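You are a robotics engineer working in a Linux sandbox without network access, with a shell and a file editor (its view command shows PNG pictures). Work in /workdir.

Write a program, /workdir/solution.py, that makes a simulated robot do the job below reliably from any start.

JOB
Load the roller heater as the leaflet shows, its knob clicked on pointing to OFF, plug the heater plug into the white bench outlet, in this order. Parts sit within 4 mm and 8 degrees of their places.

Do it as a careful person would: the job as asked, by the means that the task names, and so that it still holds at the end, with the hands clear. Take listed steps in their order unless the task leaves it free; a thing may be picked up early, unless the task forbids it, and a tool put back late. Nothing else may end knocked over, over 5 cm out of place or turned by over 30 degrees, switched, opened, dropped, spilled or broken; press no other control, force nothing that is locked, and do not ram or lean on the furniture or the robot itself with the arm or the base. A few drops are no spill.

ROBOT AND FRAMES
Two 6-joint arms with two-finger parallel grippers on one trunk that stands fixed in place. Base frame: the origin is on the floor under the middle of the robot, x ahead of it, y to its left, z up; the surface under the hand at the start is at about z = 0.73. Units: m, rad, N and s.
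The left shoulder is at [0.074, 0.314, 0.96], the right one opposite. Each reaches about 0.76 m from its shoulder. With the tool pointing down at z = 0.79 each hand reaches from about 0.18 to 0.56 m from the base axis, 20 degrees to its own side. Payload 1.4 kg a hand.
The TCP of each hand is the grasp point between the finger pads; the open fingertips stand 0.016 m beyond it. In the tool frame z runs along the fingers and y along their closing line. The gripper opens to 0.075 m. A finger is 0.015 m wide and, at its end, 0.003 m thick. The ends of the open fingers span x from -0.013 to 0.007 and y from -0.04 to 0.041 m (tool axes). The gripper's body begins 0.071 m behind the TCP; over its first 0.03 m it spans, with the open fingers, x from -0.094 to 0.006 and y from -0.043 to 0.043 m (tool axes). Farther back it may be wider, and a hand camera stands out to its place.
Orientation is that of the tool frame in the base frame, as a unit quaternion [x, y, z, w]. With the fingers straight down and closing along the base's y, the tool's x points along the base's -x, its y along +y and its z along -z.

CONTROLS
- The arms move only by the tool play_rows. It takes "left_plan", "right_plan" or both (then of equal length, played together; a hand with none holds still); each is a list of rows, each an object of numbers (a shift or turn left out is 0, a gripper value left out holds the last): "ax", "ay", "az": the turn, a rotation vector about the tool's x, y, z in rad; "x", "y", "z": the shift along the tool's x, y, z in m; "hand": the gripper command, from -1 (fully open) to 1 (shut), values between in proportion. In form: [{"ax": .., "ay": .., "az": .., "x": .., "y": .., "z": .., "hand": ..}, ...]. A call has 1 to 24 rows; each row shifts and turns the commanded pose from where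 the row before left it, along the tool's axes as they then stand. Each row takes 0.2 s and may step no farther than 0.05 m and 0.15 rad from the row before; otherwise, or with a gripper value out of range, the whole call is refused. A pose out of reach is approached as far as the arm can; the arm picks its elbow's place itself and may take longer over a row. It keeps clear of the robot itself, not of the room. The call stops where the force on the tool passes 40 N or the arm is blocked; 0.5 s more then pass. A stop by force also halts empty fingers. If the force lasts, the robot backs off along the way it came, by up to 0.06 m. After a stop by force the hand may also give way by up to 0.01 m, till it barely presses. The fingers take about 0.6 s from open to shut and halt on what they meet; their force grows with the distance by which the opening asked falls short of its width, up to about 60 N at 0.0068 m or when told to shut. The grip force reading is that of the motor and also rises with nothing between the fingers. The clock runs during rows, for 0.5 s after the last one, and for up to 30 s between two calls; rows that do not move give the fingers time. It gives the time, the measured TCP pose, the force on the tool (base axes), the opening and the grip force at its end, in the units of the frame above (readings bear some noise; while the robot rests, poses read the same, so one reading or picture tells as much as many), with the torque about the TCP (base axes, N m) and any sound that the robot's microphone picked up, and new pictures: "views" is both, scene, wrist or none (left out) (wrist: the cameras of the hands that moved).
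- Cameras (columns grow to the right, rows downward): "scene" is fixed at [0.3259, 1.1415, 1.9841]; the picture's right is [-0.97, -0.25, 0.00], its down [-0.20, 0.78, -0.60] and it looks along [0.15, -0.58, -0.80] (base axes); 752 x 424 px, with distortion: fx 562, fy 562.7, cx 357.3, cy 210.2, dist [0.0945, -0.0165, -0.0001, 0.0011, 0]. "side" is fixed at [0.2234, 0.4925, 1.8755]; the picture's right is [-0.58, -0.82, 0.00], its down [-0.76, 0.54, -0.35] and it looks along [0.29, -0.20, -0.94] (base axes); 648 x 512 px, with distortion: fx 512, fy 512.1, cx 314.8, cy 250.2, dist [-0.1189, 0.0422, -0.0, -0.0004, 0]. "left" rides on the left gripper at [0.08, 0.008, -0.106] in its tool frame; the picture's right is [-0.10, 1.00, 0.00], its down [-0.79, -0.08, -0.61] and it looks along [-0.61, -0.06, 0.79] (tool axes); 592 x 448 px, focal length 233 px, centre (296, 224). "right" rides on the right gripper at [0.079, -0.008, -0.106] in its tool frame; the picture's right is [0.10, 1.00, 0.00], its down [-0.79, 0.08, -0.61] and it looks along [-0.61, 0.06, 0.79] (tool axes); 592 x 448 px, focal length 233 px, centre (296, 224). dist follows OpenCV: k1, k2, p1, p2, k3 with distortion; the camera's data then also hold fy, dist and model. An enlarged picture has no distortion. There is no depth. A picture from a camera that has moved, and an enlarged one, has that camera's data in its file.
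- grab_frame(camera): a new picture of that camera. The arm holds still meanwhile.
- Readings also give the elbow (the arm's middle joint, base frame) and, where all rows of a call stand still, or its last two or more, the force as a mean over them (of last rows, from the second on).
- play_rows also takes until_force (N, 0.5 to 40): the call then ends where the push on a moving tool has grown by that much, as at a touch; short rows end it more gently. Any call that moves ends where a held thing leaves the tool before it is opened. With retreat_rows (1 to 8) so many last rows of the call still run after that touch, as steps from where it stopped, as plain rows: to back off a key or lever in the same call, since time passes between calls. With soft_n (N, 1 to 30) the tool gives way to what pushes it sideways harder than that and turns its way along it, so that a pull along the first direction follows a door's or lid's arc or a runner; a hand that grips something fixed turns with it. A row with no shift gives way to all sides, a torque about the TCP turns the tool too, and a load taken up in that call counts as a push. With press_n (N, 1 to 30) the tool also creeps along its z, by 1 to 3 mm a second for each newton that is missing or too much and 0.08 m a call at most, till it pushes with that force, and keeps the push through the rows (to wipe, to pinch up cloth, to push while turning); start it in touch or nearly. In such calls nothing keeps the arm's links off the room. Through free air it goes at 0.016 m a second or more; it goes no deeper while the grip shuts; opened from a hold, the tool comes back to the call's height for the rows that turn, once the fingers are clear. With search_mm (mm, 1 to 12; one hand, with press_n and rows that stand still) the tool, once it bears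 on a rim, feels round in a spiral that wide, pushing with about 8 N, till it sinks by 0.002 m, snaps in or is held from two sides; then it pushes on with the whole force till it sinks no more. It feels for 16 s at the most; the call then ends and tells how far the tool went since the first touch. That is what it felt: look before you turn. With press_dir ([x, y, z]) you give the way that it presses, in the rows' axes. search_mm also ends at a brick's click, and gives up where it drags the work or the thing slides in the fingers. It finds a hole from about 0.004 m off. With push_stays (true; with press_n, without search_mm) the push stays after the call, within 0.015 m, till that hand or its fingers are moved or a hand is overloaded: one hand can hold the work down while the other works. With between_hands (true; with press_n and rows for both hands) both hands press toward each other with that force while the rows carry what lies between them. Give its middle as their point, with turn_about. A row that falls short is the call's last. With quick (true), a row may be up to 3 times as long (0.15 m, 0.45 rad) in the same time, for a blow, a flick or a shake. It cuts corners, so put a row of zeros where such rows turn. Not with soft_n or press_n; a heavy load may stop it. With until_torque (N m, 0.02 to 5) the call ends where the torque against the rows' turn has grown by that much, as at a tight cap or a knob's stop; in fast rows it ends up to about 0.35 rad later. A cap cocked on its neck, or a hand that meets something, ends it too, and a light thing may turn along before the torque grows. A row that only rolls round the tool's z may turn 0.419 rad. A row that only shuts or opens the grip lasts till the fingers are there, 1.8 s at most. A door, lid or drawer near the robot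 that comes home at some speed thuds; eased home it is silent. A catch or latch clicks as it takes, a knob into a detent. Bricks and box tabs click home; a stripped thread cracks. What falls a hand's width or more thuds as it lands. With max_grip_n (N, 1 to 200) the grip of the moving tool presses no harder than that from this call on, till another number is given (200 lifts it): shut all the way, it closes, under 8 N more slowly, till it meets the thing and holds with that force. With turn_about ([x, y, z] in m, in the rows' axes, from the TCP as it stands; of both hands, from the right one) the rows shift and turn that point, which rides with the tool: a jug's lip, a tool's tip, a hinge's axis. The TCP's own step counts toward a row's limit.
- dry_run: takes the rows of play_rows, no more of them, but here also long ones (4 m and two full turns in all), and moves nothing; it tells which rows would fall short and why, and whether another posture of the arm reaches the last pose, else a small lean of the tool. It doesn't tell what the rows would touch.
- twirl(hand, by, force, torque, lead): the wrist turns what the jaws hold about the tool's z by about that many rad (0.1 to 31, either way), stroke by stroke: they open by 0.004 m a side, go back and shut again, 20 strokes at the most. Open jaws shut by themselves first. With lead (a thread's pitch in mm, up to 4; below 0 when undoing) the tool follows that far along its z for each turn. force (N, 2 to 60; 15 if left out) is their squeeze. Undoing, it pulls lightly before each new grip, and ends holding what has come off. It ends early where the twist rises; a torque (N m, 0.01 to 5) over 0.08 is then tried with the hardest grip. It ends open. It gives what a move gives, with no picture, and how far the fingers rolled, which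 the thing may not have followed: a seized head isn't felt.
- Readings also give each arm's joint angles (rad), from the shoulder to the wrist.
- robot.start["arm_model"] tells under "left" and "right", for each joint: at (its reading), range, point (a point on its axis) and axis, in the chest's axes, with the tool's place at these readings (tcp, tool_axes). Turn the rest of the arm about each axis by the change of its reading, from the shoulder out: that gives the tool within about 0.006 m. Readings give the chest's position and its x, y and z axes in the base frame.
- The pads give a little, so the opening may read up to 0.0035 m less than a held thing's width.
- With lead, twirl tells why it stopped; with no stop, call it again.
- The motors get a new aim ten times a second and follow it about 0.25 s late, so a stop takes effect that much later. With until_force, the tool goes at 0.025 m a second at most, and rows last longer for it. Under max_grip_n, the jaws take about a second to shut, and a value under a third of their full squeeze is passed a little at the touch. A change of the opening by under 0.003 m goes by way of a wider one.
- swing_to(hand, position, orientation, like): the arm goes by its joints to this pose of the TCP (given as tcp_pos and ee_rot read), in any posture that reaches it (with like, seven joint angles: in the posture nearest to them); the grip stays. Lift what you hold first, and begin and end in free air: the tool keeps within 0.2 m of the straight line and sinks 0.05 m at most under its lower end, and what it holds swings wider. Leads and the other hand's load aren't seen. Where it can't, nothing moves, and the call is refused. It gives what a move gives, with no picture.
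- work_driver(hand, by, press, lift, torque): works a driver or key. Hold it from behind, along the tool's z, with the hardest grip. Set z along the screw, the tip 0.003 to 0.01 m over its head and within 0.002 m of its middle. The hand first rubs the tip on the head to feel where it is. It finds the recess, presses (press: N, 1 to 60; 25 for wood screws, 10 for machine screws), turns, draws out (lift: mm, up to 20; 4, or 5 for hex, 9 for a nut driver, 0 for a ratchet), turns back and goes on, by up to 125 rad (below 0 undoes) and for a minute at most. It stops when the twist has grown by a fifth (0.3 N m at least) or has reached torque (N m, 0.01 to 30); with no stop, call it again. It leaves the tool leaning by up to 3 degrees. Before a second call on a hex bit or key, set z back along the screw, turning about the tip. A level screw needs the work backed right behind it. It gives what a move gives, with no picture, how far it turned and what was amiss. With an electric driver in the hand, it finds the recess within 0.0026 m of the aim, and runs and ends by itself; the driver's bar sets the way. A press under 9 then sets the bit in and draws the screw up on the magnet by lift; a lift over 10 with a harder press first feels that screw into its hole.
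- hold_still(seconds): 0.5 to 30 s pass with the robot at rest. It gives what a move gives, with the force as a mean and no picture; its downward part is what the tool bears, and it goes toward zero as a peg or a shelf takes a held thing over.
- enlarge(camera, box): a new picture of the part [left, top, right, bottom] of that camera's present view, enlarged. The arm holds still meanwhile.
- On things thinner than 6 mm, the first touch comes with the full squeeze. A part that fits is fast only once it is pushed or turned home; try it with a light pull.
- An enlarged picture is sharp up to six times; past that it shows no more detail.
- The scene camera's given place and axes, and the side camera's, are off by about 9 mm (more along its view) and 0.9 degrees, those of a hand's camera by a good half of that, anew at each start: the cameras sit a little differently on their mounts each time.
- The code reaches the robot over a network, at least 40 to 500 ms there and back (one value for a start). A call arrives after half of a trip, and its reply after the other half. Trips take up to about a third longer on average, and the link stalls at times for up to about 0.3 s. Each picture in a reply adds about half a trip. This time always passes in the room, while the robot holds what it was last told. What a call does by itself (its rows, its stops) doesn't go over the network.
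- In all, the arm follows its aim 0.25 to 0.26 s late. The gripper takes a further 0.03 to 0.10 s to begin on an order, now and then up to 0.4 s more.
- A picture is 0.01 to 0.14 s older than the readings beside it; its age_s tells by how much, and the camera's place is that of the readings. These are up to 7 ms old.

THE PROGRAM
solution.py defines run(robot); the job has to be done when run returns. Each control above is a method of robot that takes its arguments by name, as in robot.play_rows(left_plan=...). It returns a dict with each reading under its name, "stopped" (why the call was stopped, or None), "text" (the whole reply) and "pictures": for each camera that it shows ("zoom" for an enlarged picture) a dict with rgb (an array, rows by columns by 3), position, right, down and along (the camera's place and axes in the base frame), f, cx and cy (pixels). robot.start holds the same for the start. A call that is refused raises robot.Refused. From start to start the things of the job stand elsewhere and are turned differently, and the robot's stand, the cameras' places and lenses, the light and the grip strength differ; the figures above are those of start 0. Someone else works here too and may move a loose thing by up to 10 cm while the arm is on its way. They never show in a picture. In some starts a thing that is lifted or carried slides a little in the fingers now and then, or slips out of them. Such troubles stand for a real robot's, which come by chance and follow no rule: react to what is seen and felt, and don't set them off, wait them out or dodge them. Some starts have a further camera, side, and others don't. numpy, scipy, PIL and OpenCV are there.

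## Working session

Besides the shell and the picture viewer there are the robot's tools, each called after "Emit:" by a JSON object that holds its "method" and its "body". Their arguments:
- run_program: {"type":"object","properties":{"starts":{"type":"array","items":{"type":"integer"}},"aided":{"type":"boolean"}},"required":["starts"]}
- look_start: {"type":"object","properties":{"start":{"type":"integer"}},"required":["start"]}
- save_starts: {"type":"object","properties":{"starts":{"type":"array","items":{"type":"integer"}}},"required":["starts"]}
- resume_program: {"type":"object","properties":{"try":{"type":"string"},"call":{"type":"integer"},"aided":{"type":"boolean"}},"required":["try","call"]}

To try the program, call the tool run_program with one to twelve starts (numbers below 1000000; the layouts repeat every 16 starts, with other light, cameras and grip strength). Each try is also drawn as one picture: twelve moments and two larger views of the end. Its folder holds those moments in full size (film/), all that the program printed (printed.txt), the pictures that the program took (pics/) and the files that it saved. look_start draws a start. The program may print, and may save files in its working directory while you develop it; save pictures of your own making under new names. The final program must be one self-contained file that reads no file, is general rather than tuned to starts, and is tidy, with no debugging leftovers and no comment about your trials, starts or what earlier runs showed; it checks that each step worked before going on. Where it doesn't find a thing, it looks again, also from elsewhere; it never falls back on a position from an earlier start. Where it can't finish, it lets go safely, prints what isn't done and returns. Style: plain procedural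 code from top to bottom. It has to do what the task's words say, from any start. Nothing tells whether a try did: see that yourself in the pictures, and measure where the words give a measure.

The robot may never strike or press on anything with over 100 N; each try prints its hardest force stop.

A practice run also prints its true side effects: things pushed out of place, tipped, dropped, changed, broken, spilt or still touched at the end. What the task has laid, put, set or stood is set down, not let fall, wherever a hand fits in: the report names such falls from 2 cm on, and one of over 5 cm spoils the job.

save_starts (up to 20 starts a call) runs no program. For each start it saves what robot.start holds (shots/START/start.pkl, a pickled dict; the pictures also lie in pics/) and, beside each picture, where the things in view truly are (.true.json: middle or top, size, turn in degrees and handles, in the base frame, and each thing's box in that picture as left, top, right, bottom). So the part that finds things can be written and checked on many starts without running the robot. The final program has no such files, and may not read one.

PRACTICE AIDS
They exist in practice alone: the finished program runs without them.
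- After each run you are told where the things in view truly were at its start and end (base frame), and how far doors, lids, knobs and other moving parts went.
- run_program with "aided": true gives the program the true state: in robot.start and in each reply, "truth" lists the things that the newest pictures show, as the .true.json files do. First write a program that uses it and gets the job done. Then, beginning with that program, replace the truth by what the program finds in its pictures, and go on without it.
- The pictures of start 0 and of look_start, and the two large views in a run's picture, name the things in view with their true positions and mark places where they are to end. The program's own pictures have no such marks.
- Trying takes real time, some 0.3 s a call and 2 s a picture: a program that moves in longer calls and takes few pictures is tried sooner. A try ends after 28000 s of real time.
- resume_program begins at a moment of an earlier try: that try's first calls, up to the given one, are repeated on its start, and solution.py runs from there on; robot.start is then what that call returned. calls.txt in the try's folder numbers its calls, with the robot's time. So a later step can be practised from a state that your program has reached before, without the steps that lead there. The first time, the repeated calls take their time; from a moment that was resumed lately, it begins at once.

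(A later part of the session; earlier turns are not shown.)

View /workdir/tmp/o.png

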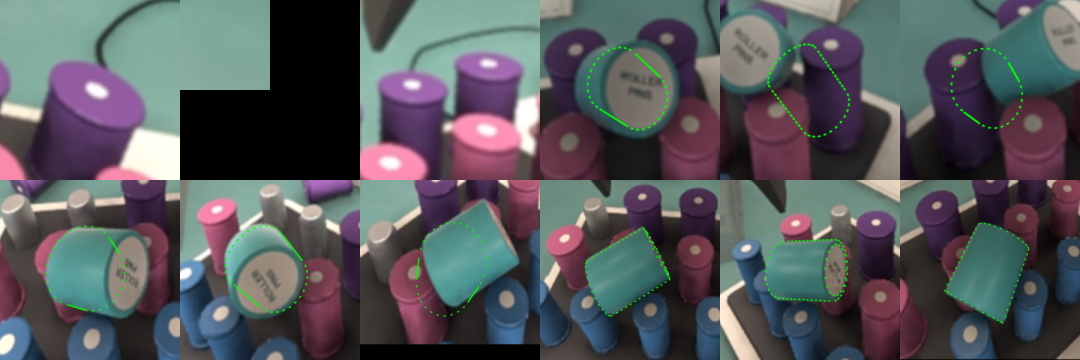

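```bash
cd /workdir && ls && wc -l src/* old/final_v2.py solution.py && diff -r old/src_c9 src | head -700
```

```text
H.pkl
build.py
cal2.pkl
dev.py
devlib.py
e1.py
e10.py
e2.py
e3.py
e4.py
e5.py
e6.py
e7.py
e8.py
e9.py
ex
harness.py
hm.py
kin.py
lastpics.py
lg.sh
m.png
mklay.py
mont.py
old
pics
runs
shots
show.py
solution.py
src
start0
sub.py
summ.py
t1.py
t10.py
t11.py
t12.py
t13.py
t14.py
t15.py
t16.py
t17.py
t18.py
t19.py
t2.py
t20.py
t21.py
t22.py
t23.py
t24.py
t25.py
t26.py
t27.py
t28.py
t29.py
t3.py
t30.py
t31.py
t32.py
t33.py
t34.py
t35.py
t36.py
t37.py
t38.py
t39.py
t4.py
t40.py
t41.py
t42.py
t43.py
t44.py
t45.py
t46.py
t47.py
t48.py
t49.py
t5.py
t50.py
t51.py
t52.py
t53.py
t54.py
t55.py
t56.py
t57.py
t58.py
t59.py
t6.py
t60.py
t61.py
t62.py
t63.py
t64.py
t65.py
t66.py
t67.py
t68.py
t69.py
t7.py
t70.py
t71.py
t72.py
t73.py
t74.py
t75.py
t8.py
t80.py
t81.py
t82.py
t83.py
t84.py
t85.py
t86.py
t87.py
t88.py
t89.py
t9.py
t90.py
t9b.py
t9c.py
tmp
truth.pkl
vis.py
    96 src/10_base.py
   127 src/20_arm.py
   136 src/25_shapes.py
   323 src/30_vision.py
   290 src/35_move.py
   129 src/40_calib.py
   302 src/42_find.py
   149 src/44_things.py
   192 src/45_survey.py
   145 src/55_plan.py
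   290 src/60_handle.py
   123 src/70_jobs.py
   162 src/80_plug.py
    32 src/90_run.py
  2337 old/final_v2.py
  2500 solution.py
  7333 total
diff -r old/src_c9/30_vision.py src/30_vision.py
26a27,31
> def paint(layer, view, points, value):
>     """Paint the convex body with these corners on a layer of a picture."""
>     cv2.fillConvexPoly(layer, cv2.convexHull(project(view, points).astype(np.int32)), float(value))
> 
> 
28,29c33
<     """Mark the picture as hidden behind the convex body with these corners."""
<     cv2.fillConvexPoly(view["mask"], cv2.convexHull(project(view, points).astype(np.int32)), 255)
---
>     paint(view["mask"], view, points, 255)
diff -r old/src_c9/42_find.py src/42_find.py
37a38,41
> def outlines_in(mask):
>     return cv2.findContours(mask.astype(np.uint8), cv2.RETR_EXTERNAL, cv2.CHAIN_APPROX_NONE)[0]
> 
> 
41c45
<     for outline in cv2.findContours(mask.astype(np.uint8), cv2.RETR_EXTERNAL, cv2.CHAIN_APPROX_NONE)[0]:
---
>     for outline in outlines_in(mask):
62,63c66,67
< def unexplained(view, kind):
<     """+1 where the picture has the colour of this kind of thing and -1 where it has another.
---
> def colour_of(kind):
>     return {"knob": "black", "plug": "black", "cover": "medium"}.get(kind, kind)
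65c69,72
<     It is 0 where the picture tells nothing: behind the hand, on known things and on what may be a white mark.
---
> 
> def evidence(view, kind):
>     """What a picture tells of a lost thing: "colour" is +1 for its colour, -1 for another, and 0 behind the hand,
>     on known things of that colour and on what may be a white mark; "depth" is how far off the known things are.
67,72c74,79
<     covered = dict(view, mask=view["mask"].copy())
<     for thing in WORLD["things"]:
<         if thing["kind"] == "cover":
<             mask_off(covered, carried(thing["pose"], np.transpose(combinations(*[(-1.3, 1.3)] * 3)) * HANDLE + HANDLE_Z * UP))
<         elif thing["state"] != "held" and in_sight(view, carried(thing["pose"], points_of(thing["kind"]))).any():
<             mask_off(covered, carried(thing["pose"], points_of(thing["kind"])))
---
>     corners = np.transpose(combinations(*[(-1, 1)] * 3))
>     bodies = [(colour_of(thing["kind"]), carried(thing["pose"], 1.3 * corners * HANDLE + HANDLE_Z * UP
>                                                  if thing["kind"] == "cover" else points_of(thing["kind"])))
>               for thing in WORLD["things"] if thing["state"] != "held"]
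>     bodies += [("black", corners * (radius, radius, (top - foot) / 2) + (x, y, (top + foot) / 2))
>                for x, y, radius, foot, top in peg_posts()]
74c81,94
<     return (2 * colours["black" if kind == "knob" else kind] + colours["white"] - 1) * (covered["mask"] == 0)
---
>     colour = (2 * colours[colour_of(kind)] + colours["white"] - 1) * colours["seen"]
>     depth = np.ones_like(colour)
>     aways = [np.linalg.norm(points.mean(0) - view["pose"][:3, 3]) for _, points in bodies]
>     for away, (name, points) in sorted(zip(aways, bodies), key=lambda body: -body[0]):
>         if in_sight(view, points).any():
>             paint(depth, view, points, away)
>             if name == colour_of(kind):
>                 paint(colour, view, points, 0)
>     if kind == "knob":
>         paint(colour, view, carried(WORLD["heater"], corners * (PLATE_X, PLATE_Y, 0.002) + PLATE_Z * UP), 0)
>     if kind == "pot":    # its label and its highlights lie within the outline of its colour
>         for outline in outlines_in(cv2.morphologyEx(colour, cv2.MORPH_CLOSE, np.ones((5, 5))) > 0):
>             cv2.fillConvexPoly(colour, cv2.convexHull(outline), 1)
>     return dict(view, colour=colour, depth=depth)
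77,78c97,100
< def fallen(view, kind):
<     """Find a round thing by its colour alone, however it rests; its ends may be swapped. Gives its fit, or None and 0."""
---
> def inside_of(kind):
>     """Points inside a round thing, or inside the handle of the cover."""
>     if kind == "cover":
>         return np.transpose(combinations((-0.7, 0.7), np.linspace(-0.95, 0.95, 6), (-0.7, 0.7))) * HANDLE + HANDLE_Z * UP
80,82c102,128
<     colour, grid = unexplained(view, kind), bench_grid(view, min(radius, height / 2), 0.004)
<     likely = (sample(colour, project(view, grid), outside=0) > 0.5) & well_seen(view, grid) & off_heater(grid)
<     places = grid[likely] * [1, 1, 0] + BENCH_Z * UP
---
>     return np.vstack([ring([0, 0, z], radius - 0.0015, 10)[:, :3] for z in np.linspace(0.0015, height - 0.0015, 4)])
> 
> 
> def lookalikes(kind):
>     """Changes of a thing's pose that its colour doesn't show: swapped ends, or the cover rolled about its handle."""
>     if kind == "cover":
>         return [pose_at(HANDLE_Z * UP, (0, roll, 0)) @ pose_at(-HANDLE_Z * UP) for roll in np.linspace(-0.6, 0.6, 13)]
>     return [pose_at(), turned_over(kind)]
> 
> 
> def support_at(clues, points):
>     """How much the evidence of some pictures speaks for the lost thing being at these points, from -1 to 1."""
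>     total = 0
>     for clue in clues:
>         pixels = project(clue, points)
>         colour = sample(clue["colour"], pixels, outside=0)
>         hidden = np.linalg.norm(points - clue["pose"][:3, 3], axis=-1) > sample(clue["depth"], pixels)
>         total = total + np.where(hidden, np.maximum(colour, 0), colour)
>     return total / len(clues)
> 
> 
> def has_colour(view, kind, pose):
>     return support_at([evidence(view, kind)], carried(pose, inside_of(kind))).mean() > 0.1
> 
> 
> def likeliest(clues, kind, trials, places, count):
>     """Of these trial poses of a thing, shifted to these places, those that its colour speaks for."""
84,90c130,133
<         return None, 0
<     inside = np.vstack([ring([0, 0, z], radius - 0.003, 8)[:, :3] for z in np.linspace(0.002, height - 0.002, 4)])
<     trials = [pose_at(turn=yaw * UP) @ resting_poses(kind)[2] for yaw in np.arange(0, 180, 10) * DEGREE] + [pose_at()]
<     scores = np.array([sample(colour, project(view, places[:, None] + carried(trial, inside)), outside=0).mean(1)
<                        for trial in trials])
<     fits = [(None, 0)]
<     while scores.max() > 0.15 and len(fits) < 13:
---
>         return []
>     scores = np.array([support_at(clues, places[:, None] + carried(trial, inside_of(kind))).mean(1) for trial in trials])
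>     poses = []
>     while scores.max() > 0.15 and len(poses) < count:
92,93c135
<         fits += [fit_on_bench(view, kind, shifted(trials[k], places[best]) @ ends, widely=True)
<                  for ends in (pose_at(), turned_over(kind))]
---
>         poses.append(shifted(trials[k], places[best]))
95,96c137,167
<     note("fallen", kind, len(places), [round(fit[1], 2) for fit in fits[1:]])  #DBG
<     return best_fit(fits)
---
>     return [pose @ change for pose in poses for change in lookalikes(kind)]
> 
> 
> def fallen(view, kind):
>     """Find a round thing on the bench by its colour alone; its ends may be swapped. Gives its fit, or None and 0."""
>     radius, height = ROUND[kind]
>     clues, grid = [evidence(view, kind)], bench_grid(view, min(radius, height / 2), 0.004)
>     likely = (support_at(clues, grid) > 0.5) & well_seen(view, grid) & over_bench(grid) & off_heater(grid)
>     trials = [pose_at(turn=yaw * UP) @ resting_poses(kind)[2] for yaw in np.arange(0, 180, 10) * DEGREE] + [pose_at()]
>     poses = likeliest(clues, kind, trials, grid[likely] * [1, 1, 0] + BENCH_Z * UP, 6 if kind in ROWS else 20)
>     return best_fit([(None, 0)] + [fit_at_rest(view, kind, pose, widely=True) for pose in poses])
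> 
> 
> def perched(views, kind, near):
>     """Find a thing that rests on or against others near a place, in pictures from several sides. Gives its fit."""
>     clues, span = [evidence(view, kind) for view in views], np.arange(-0.24, 0.24, 0.004)
>     heights, tilts = ((np.arange(0.08, 0.2, 0.004), np.arange(-48, 49, 12)) if kind == "cover" else
>                       (np.arange(0.008, 0.14, 0.004), np.arange(6, 180, 12)))
>     places = np.transpose(combinations(near[0] + span, near[1] + span, BENCH_Z + heights))
>     support = support_at(clues, places) * over_bench(places)
>     support *= distances(places, [found for found in known_obstacles() if found not in heater_blocks()[2:]]) > 0.006
>     order = np.argsort(-support)[:1500]
>     trials = np.array([pose_at(turn=yaw * DEGREE * UP) @ pose_at(turn=(tilt * DEGREE, 0, 0))
>                        for yaw, tilt in zip(*combinations(np.arange(0, 180, 12), tilts))])
>     poses = likeliest(clues, kind, trials @ pose_at(-inside_of(kind).mean(0)), places[order[support[order] > 0.4]],
>                       30 if kind in ("pot", "knob") else 6)
>     views, model, origin = (([tinted(view) for view in views], cover_edges, pose_at(HANDLE_Z * UP)) if kind == "cover"
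>                             else (views, model_of(kind), pose_at()))
>     fits = [fit_edges(views, model, pose @ origin, [0.005] * 3 + [0.15] * 3, np.geomspace(reach, 1.5, 7), posts() + peg_posts())
>             for pose in poses for reach in (6, 14)]
>     return best_fit([(None, 0)] + [(pose @ inverse(origin), share) for pose, share, _ in fits])
204,205c275,276
< def fit_cover(view, pose, spread, axes):
<     """The clear cover shows best by its pink tint. If it isn't where expected, its handle is sought first."""
---
> def tinted(view):
>     """A picture of how pink things are, in which the clear cover shows best."""
208,209c279,284
<     view = dict(view, image=np.dstack([pink] * 3), mask=view["mask"] * (1 - on_handle))
<     handle, loose = pose @ pose_at(HANDLE_Z * UP), 0.25 * spread[5]
---
>     return dict(view, image=np.dstack([pink] * 3), mask=view["mask"] * (1 - on_handle))
> 
> 
> def fit_cover(view, pose, spread, axes):
>     """Fit the cover. If it isn't where expected, its handle is sought first."""
>     view, handle, loose = tinted(view), pose @ pose_at(HANDLE_Z * UP), 0.25 * spread[5]
diff -r old/src_c9/44_things.py src/44_things.py
7c7,8
<         return [block(pose, COVER[0], COVER[1], 0, pose[2, 3] + 2 * COVER[2]),
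---
>         top = carried(pose, points_of(kind))[:, 2].max()
>         return [block(pose @ pose_at(COVER[2] * UP), COVER[0], COVER[1], COVER[2] * np.hypot(*pose[:2, 2]), top),
38a40,43
> def name_of(kind):
>     return f"{kind} roller" if kind in ROWS else kind
> 
> 
49a55
>     print(f"The {name_of(ARMS[hand]['load']['kind'])} slipped out of the {hand} hand.")
58,59c64,65
< def fit_on_bench(view, kind, pose, search=0.004, but=None, widely=False):
<     """Fit a thing that rests on the bench as it does in this pose; widely, allowing for an arm that is far off.
---
> def fit_at_rest(view, kind, pose, search=0.004, but=None, widely=False):
>     """Fit a thing that rests as it does in this pose; widely, allowing for an arm that is far off.
88c94,99
<     return shifted(pose, -error * UP) if abs(error) < 0.012 else pose
---
>     askew = abs(np.subtract(*np.arccos(np.clip([pose[2, 2], resting[2, 2]], -1, 1))))
>     return shifted(pose, -error * UP) if abs(error) < 0.012 and askew < LEAN else pose
> 
> 
> def over_bench(points):
>     return carried(inverse(WORLD["heater"]), points)[..., 0] > WORLD["edge"] + 0.01
110c121
<             pose, share = fit_on_bench(view, kind, pose, 0.012 if kind == "cover" else 0.004, known)
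---
>             pose, share = fit_at_rest(view, kind, pose, 0.012 if kind == "cover" else 0.004, known)
diff -r old/src_c9/45_survey.py src/45_survey.py
77a78
> LOOK_Z = BENCH_Z + 0.03
98c99
<         views += [look_from(robot, hand, (x, y, BENCH_Z + 0.03), 0, slant, distance)
---
>         views += [look_from(robot, hand, (x, y, LOOK_Z), 0, slant, distance)
128,129c129,130
< def examine(robot, kind, pose):
<     """Look closer at what may be a fallen thing, and at an end of it. If it is one, list it with its top the right way."""
---
> def examine(robot, kind, pose, share):
>     """List what seems to be a fallen thing; a round one after a closer look at an end, with its top the right way."""
131c132,135
<     for attempt in range(3):
---
>     note("suspect", kind, share, None if pose is None else (pose[:3, 3], pose[:3, 2]))  #DBG
>     if kind == "cover" and share > 0.55:
>         WORLD["things"].append(thing)
>     for attempt in range(3 if kind in ROUND and share > 0.4 else 0):
137,138c141,143
<             pose, share = fallen(view, kind)
<             if kind not in missing() or pose is None:
---
>             pose, share = best_fit([fallen(view, kind)] + [fit_at_rest(view, kind, thing["pose"] @ ends, widely=True)
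>                                                            for ends in (pose_at(), turned_over(kind))])
>             if kind not in missing() or pose is None or not has_colour(view, kind, pose):
153,160c158,160
< def search(robot):
<     """Look for what is missing: first near where it was lost, then all over the bench from several sides."""
<     near = WORLD["lost"]
<     looks = [(hand, (x, y), swing, slant + more, distance) for swing, more in ((25, 5), (-25, 5), (0, -8))
<              for hand in ARMS for x, y, slant, distance in BENCH_LOOKS[hand][::-1]]
<     if near is not None:
<         hand = "left" if near[1] > -0.05 else "right"
<         looks = [(hand, near[:2], swing, 25, 0.28) for swing in (0, 40, -40)] + looks
---
> def look_for_missing(robot, looks):
>     """Take these looks at the bench as long as something is missing. Gives the pictures."""
>     views = []
165,174c165,189
<         WORLD["unexplored"] = UNEXPLORED
<         view = look_from(robot, hand, (*place, BENCH_Z + 0.03), swing, slant, distance)
<         if view is None:
<             continue
<         notice(view)
<         dump("search", view=view)  #DBG
<         for kind in ROUND:
<             pose, share = fallen(view, kind) if kind in missing() else (None, 0)
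<             if share > 0.4:
<                 examine(robot, kind, pose)
---
>         leaning_cover = block(WORLD["heater"], BODY_X, 0.2, 0.03, BENCH_Z + 0.18, (0, 0.08))
>         WORLD["unexplored"] = UNEXPLORED + [leaning_cover] * (WORLD["lost"] is not None and "cover" in missing())
>         view = look_from(robot, hand, place, swing, slant, distance)
>         if view is not None:
>             views.append(view)
>             notice(view)
>             dump("search", view=view)  #DBG
>             for kind in ROUND:
>                 if kind in missing():
>                     examine(robot, kind, *fallen(view, kind))
>     return views
> 
> 
> def search(robot):
>     """Look for what is missing: near where it was lost, on the heater, then all over the bench from several sides."""
>     middle = carried(WORLD["heater"], (0, 0.08 if "cover" in missing() else -0.04, 0.07))
>     for place, slant, distance in [] if WORLD["lost"] is None else [((*WORLD["lost"][:2], LOOK_Z), 25, 0.28), (middle, 30, 0.3)]:
>         hand = "left" if place[1] > -0.05 else "right"
>         views = look_for_missing(robot, [(hand, place, swing, slant, distance) for swing in (0, 40, -40)])
>         for kind in [*ROUND, "cover"]:
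>             if kind in missing() and len(views) > 1:
>                 examine(robot, kind, *perched(views, kind, place))
>     look_for_missing(robot, [(hand, (x, y, LOOK_Z), swing, slant + more, distance)
>                              for swing, more in ((25, 5), (-25, 5), (0, -8))
>                              for hand in ARMS for x, y, slant, distance in BENCH_LOOKS[hand][::-1]])
176d190
<     return not missing()
diff -r old/src_c9/55_plan.py src/55_plan.py
73,75c73,76
<         heading, pitch, roll, beyond = combinations(headings, np.r_[36:64:4, 70:141:10], (0, 180), (0.006, 0.011))
<         contact = np.outer(height * (0.5 + 0.2 * (pitch < 65) - 0.2 * (pitch > 115)), UP)
<         tables.append(grasp_table(contact, heading, pitch, roll, beyond, 2 * radius, 100 * beyond))
---
>         heading, pitch, roll, beyond, slack = combinations(headings, np.r_[36:64:4, 70:141:10], (0, 180), (0.006, 0.011),
>                                                            (0.014, 0.006))
>         contact = np.outer(height * (0.5 + 0.2 * (pitch < 65) - 0.3 * (pitch > 115)), UP)
>         tables.append(grasp_table(contact, heading, pitch, roll, beyond, 2 * radius, 100 * beyond + 400 * (0.014 - slack), slack))
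110c111,112
<     blocks = obstacles(but=thing) + (blocks_of(dict(thing, pose=pose))[:1] if kind == "cover" else [])
---
>     level_cover = kind == "cover" and bool(pose[2, 2] > 0.995)
>     blocks = obstacles(but=thing) + [block(pose, *COVER[:2], 0, pose[2, 3] + 2 * COVER[2])] * level_cover
diff -r old/src_c9/60_handle.py src/60_handle.py
31c31
<         pose, share = fit_on_bench(view, kind, thing["pose"], but=thing)
---
>         pose, share = fit_at_rest(view, kind, thing["pose"], but=thing)
33c33
<             pose, share = best_fit([fit_on_bench(view, kind, thing["pose"], 0.007, thing, widely=True), (pose, share)])
---
>             pose, share = best_fit([fit_at_rest(view, kind, thing["pose"], 0.007, thing, widely=True), (pose, share)])
diff -r old/src_c9/70_jobs.py src/70_jobs.py
108c108
<         loose = [thing for thing in loose if np.linalg.norm((thing["pose"] - goal)[:2, 3]) < 0.02] or loose
---
>         loose = [thing for thing in loose if not off_heater(middle_of(thing)[None])[0]] or loose
diff -r old/src_c9/90_run.py src/90_run.py
31c31
<     names = [f"{kind} roller" if kind in ROWS else kind for kind, *_ in steps]
---
>     names = [name_of(kind) for kind, *_ in steps]
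```

```bash
cd /workdir && cat build.py && python build.py final && grep -n "note(\|dump(\|DBG\|open(" solution.py; wc -l solution.py; python -c "import solution" && cat src/42_find.py | sed -n 1,175p
```

```text
"""build.py EXPERIMENT.py [STATE.pkl]  -> solution.py for practice;  build.py final -> the clean program"""
import sys,glob,re,pickle,base64,zlib
src=''.join(open(f).read() for f in sorted(glob.glob('/workdir/src/*.py')))
if sys.argv[1]=='final':
    out=''.join(l for l in src.splitlines(True) if '#DBG' not in l).rstrip()+'\n'
else:
    out=src.replace('def run(robot):','def run_job(robot):')+open('/workdir/harness.py').read()
    if len(sys.argv)>2:
        d=pickle.load(open(sys.argv[2],'rb'));d={k:d[k] for k in('ARMS','WORLD','n')}
        out+='import base64,zlib\n_S=_pk.loads(zlib.decompress(base64.b64decode(%r)))\n'%base64.b64encode(zlib.compress(pickle.dumps(d)))
        out+='def restore():\n    ARMS.update(_S["ARMS"]);WORLD.update(_S["WORLD"]);_LOG["n"]=_S["n"]\n'
    out+=open(sys.argv[1]).read()+'''
def run(robot):
    import traceback
    try: experiment(_Spy(robot))
    except Exception: note(traceback.format_exc()); print(traceback.format_exc()[-600:])
    note("end")
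'''
compile(out,'solution.py','exec');open('/workdir/solution.py','w').write(out)
2443 solution.py
# ---------------------------------------------------------------- finding the loose things

def colours_of(view):
    """Masks of the colours in a picture, judged against the bench's, and its brightness."""
    if "colours" not in view:
        logs = np.log(view["image"] + 2) - np.log(bench_colour(view) + 2).astype(np.float32)
        red, blue, light = logs[..., 0] - logs[..., 1], logs[..., 2] - logs[..., 1], logs[..., 1]
        grey = (red > 0.13) & (red < 0.6) & (blue > -0.2) & (blue < 0.28)
        masks = {"large": (red > 0.38) & (blue > 0.28) & (blue > 0.58 * red),
                 "medium": (red > 0.55) & (blue > 0.1) & (blue < 0.58 * red),
                 "small": (red < 0.2) & (blue > 0.18), "pot": (red < -0.22) & (blue < 0.16),
                 "bench": (np.abs(red) < 0.13) & (np.abs(blue) < 0.1),
                 "white": grey & (light > 0.1), "black": grey & (light < -0.25) | (light < -0.9) & (blue < 0.3),
                 "light": light, "seen": view["mask"] == 0}
        view["colours"] = {name: mask.astype(np.float32) for name, mask in masks.items()}
    return view["colours"]


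def flat_colours(view, grid, *names):
    pixels = project(view, grid).astype(np.float32)
    return [sample(colours_of(view)[name], pixels, outside=0) for name in names]


def bench_grid(view, height, cell, reach=0.42):
    """A level grid over the part of the bench that is near the camera."""
    eye = view["pose"][:2, 3]
    return level_grid(np.maximum(eye - reach, (0.18, -0.45)), np.minimum(eye + reach, (0.92, 0.92)),
                      BENCH_Z + height, cell)


def well_seen(view, points, fineness=1.7):
    """Which points the camera sees from near enough and steeply enough to tell what stands there."""
    sight = points - view["pose"][:3, 3]
    distance = np.linalg.norm(sight, axis=-1)
    return (distance < 0.45) & (-sight[..., 2] > fineness * distance ** 2) & (-sight[..., 2] > 0.2 * distance)


def outlines_in(mask):
    return cv2.findContours(mask.astype(np.uint8), cv2.RETR_EXTERNAL, cv2.CHAIN_APPROX_NONE)[0]


def patches_in(mask, grid):
    """The rectangles round the patches of a mask on a grid: middle, long side as a vector, and short side."""
    cell, found = grid[1, 0, 0] - grid[0, 0, 0], []
    for outline in outlines_in(mask):
        corners = cv2.boxPoints(cv2.minAreaRect(outline))[:, ::-1] * cell + grid[0, 0, :2]
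        short, long = sorted(np.diff(corners[:3], axis=0), key=np.linalg.norm)
        found.append((corners.mean(0), long, np.linalg.norm(short)))
    return found


def standing_rollers(view):
    """Kinds and rough poses of rollers, by the white dot in a coloured top."""
    cell = 0.002
    grid = bench_grid(view, ROUND["large"][1], cell)
    light, seen, *masks = flat_colours(view, grid, "light", "seen", *ROWS)
    dot = averaged(light, disc(0.003, cell)) - averaged(light, disc(0.01, cell, 0.006))
    dot = np.clip(dot / 0.3, 0, 1) + 0.1 * dot
    dot *= (averaged(seen, disc(0.01, cell)) > 0.9) & well_seen(view, grid)
    scores = np.array([dot * averaged(mask, disc(ROUND[kind][0] - 0.002, cell, 0.0065))
                       for kind, mask in zip(ROWS, masks)])
    return [(list(ROWS)[scores[:, i, j].argmax()], pose_at((*grid[i, j, :2], BENCH_Z)))
            for i, j in peaks(scores.max(0), 0.4, 0.02 / cell)]


def colour_of(kind):
    return {"knob": "black", "plug": "black", "cover": "medium"}.get(kind, kind)


def evidence(view, kind):
    """What a picture tells of a lost thing: "colour" is +1 for its colour, -1 for another, and 0 behind the hand,
    on known things of that colour and on what may be a white mark; "depth" is how far off the known things are.
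    """
    corners = np.transpose(combinations(*[(-1, 1)] * 3))
    bodies = [(colour_of(thing["kind"]), carried(thing["pose"], 1.3 * corners * HANDLE + HANDLE_Z * UP
                                                 if thing["kind"] == "cover" else points_of(thing["kind"])))
              for thing in WORLD["things"] if thing["state"] != "held"]
    bodies += [("black", corners * (radius, radius, (top - foot) / 2) + (x, y, (top + foot) / 2))
               for x, y, radius, foot, top in peg_posts()]
    colours = colours_of(view)
    colour = (2 * colours[colour_of(kind)] + colours["white"] - 1) * colours["seen"]
    depth = np.ones_like(colour)
    aways = [np.linalg.norm(points.mean(0) - view["pose"][:3, 3]) for _, points in bodies]
    for away, (name, points) in sorted(zip(aways, bodies), key=lambda body: -body[0]):
        if in_sight(view, points).any():
            paint(depth, view, points, away)
            if name == colour_of(kind):
                paint(colour, view, points, 0)
    if kind == "knob":
        paint(colour, view, carried(WORLD["heater"], corners * (PLATE_X, PLATE_Y, 0.002) + PLATE_Z * UP), 0)
    if kind == "pot":    # its label and its highlights lie within the outline of its colour
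        for outline in outlines_in(cv2.morphologyEx(colour, cv2.MORPH_CLOSE, np.ones((5, 5))) > 0):
            cv2.fillConvexPoly(colour, cv2.convexHull(outline), 1)
    return dict(view, colour=colour, depth=depth)


def inside_of(kind):
    """Points inside a round thing, or inside the handle of the cover."""
    if kind == "cover":
        return np.transpose(combinations((-0.7, 0.7), np.linspace(-0.95, 0.95, 6), (-0.7, 0.7))) * HANDLE + HANDLE_Z * UP
    radius, height = ROUND[kind]
    return np.vstack([ring([0, 0, z], radius - 0.0015, 10)[:, :3] for z in np.linspace(0.0015, height - 0.0015, 4)])


def lookalikes(kind):
    """Changes of a thing's pose that its colour doesn't show: swapped ends, or the cover rolled about its handle."""
    if kind == "cover":
        return [pose_at(HANDLE_Z * UP, (0, roll, 0)) @ pose_at(-HANDLE_Z * UP) for roll in np.linspace(-0.6, 0.6, 13)]
    return [pose_at(), turned_over(kind)]


def support_at(clues, points):
    """How much the evidence of some pictures speaks for the lost thing being at these points, from -1 to 1."""
    total = 0
    for clue in clues:
        pixels = project(clue, points)
        colour = sample(clue["colour"], pixels, outside=0)
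        hidden = np.linalg.norm(points - clue["pose"][:3, 3], axis=-1) > sample(clue["depth"], pixels)
        total = total + np.where(hidden, np.maximum(colour, 0), colour)
    return total / len(clues)


def has_colour(view, kind, pose):
    return support_at([evidence(view, kind)], carried(pose, inside_of(kind))).mean() > 0.1


def likeliest(clues, kind, trials, places, count):
    """Of these trial poses of a thing, shifted to these places, those that its colour speaks for."""
    if not len(places):
        return []
    scores = np.array([support_at(clues, places[:, None] + carried(trial, inside_of(kind))).mean(1) for trial in trials])
    poses = []
    while scores.max() > 0.15 and len(poses) < count:
        k, best = np.unravel_index(scores.argmax(), scores.shape)
        poses.append(shifted(trials[k], places[best]))
        scores[k, np.linalg.norm(places - places[best], axis=1) < 0.03] = 0
    return [pose @ change for pose in poses for change in lookalikes(kind)]


def fallen(view, kind):
    """Find a round thing on the bench by its colour alone; its ends may be swapped. Gives its fit, or None and 0."""
    radius, height = ROUND[kind]
    clues, grid = [evidence(view, kind)], bench_grid(view, min(radius, height / 2), 0.004)
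    likely = (support_at(clues, grid) > 0.5) & well_seen(view, grid) & over_bench(grid) & off_heater(grid)
    trials = [pose_at(turn=yaw * UP) @ resting_poses(kind)[2] for yaw in np.arange(0, 180, 10) * DEGREE] + [pose_at()]
    poses = likeliest(clues, kind, trials, grid[likely] * [1, 1, 0] + BENCH_Z * UP, 6 if kind in ROWS else 20)
    return best_fit([(None, 0)] + [fit_at_rest(view, kind, pose, widely=True) for pose in poses])


def perched(views, kind, near):
    """Find a thing that rests on or against others near a place, in pictures from several sides. Gives its fit."""
    clues, span = [evidence(view, kind) for view in views], np.arange(-0.24, 0.24, 0.004)
    heights, tilts = ((np.arange(0.08, 0.2, 0.004), np.arange(-48, 49, 12)) if kind == "cover" else
                      (np.arange(0.008, 0.14, 0.004), np.arange(6, 180, 12)))
    places = np.transpose(combinations(near[0] + span, near[1] + span, BENCH_Z + heights))
    support = support_at(clues, places) * over_bench(places)
    support *= distances(places, [found for found in known_obstacles() if found not in heater_blocks()[2:]]) > 0.006
    order = np.argsort(-support)[:1500]
    trials = np.array([pose_at(turn=yaw * DEGREE * UP) @ pose_at(turn=(tilt * DEGREE, 0, 0))
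                       for yaw, tilt in zip(*combinations(np.arange(0, 180, 12), tilts))])
    poses = likeliest(clues, kind, trials @ pose_at(-inside_of(kind).mean(0)), places[order[support[order] > 0.4]],
                      30 if kind in ("pot", "knob") else 6)
    views, model, origin = (([tinted(view) for view in views], cover_edges, pose_at(HANDLE_Z * UP)) if kind == "cover"
                            else (views, model_of(kind), pose_at()))
    fits = [fit_edges(views, model, pose @ origin, [0.005] * 3 + [0.15] * 3, np.geomspace(reach, 1.5, 7), posts() + peg_posts())
            for pose in poses for reach in (6, 14)]
    return best_fit([(None, 0)] + [(pose @ inverse(origin), share) for pose, share, _ in fits])


def shows_top(view, kind, pose):
    """Whether the end that this pose takes for a round thing's top bears the white mark of the top."""
    if kind == "knob":
        return pointer_yaw(view, pose)[1] > 0.4
    radius, height = ROUND[kind]
    if kind == "pot":
```

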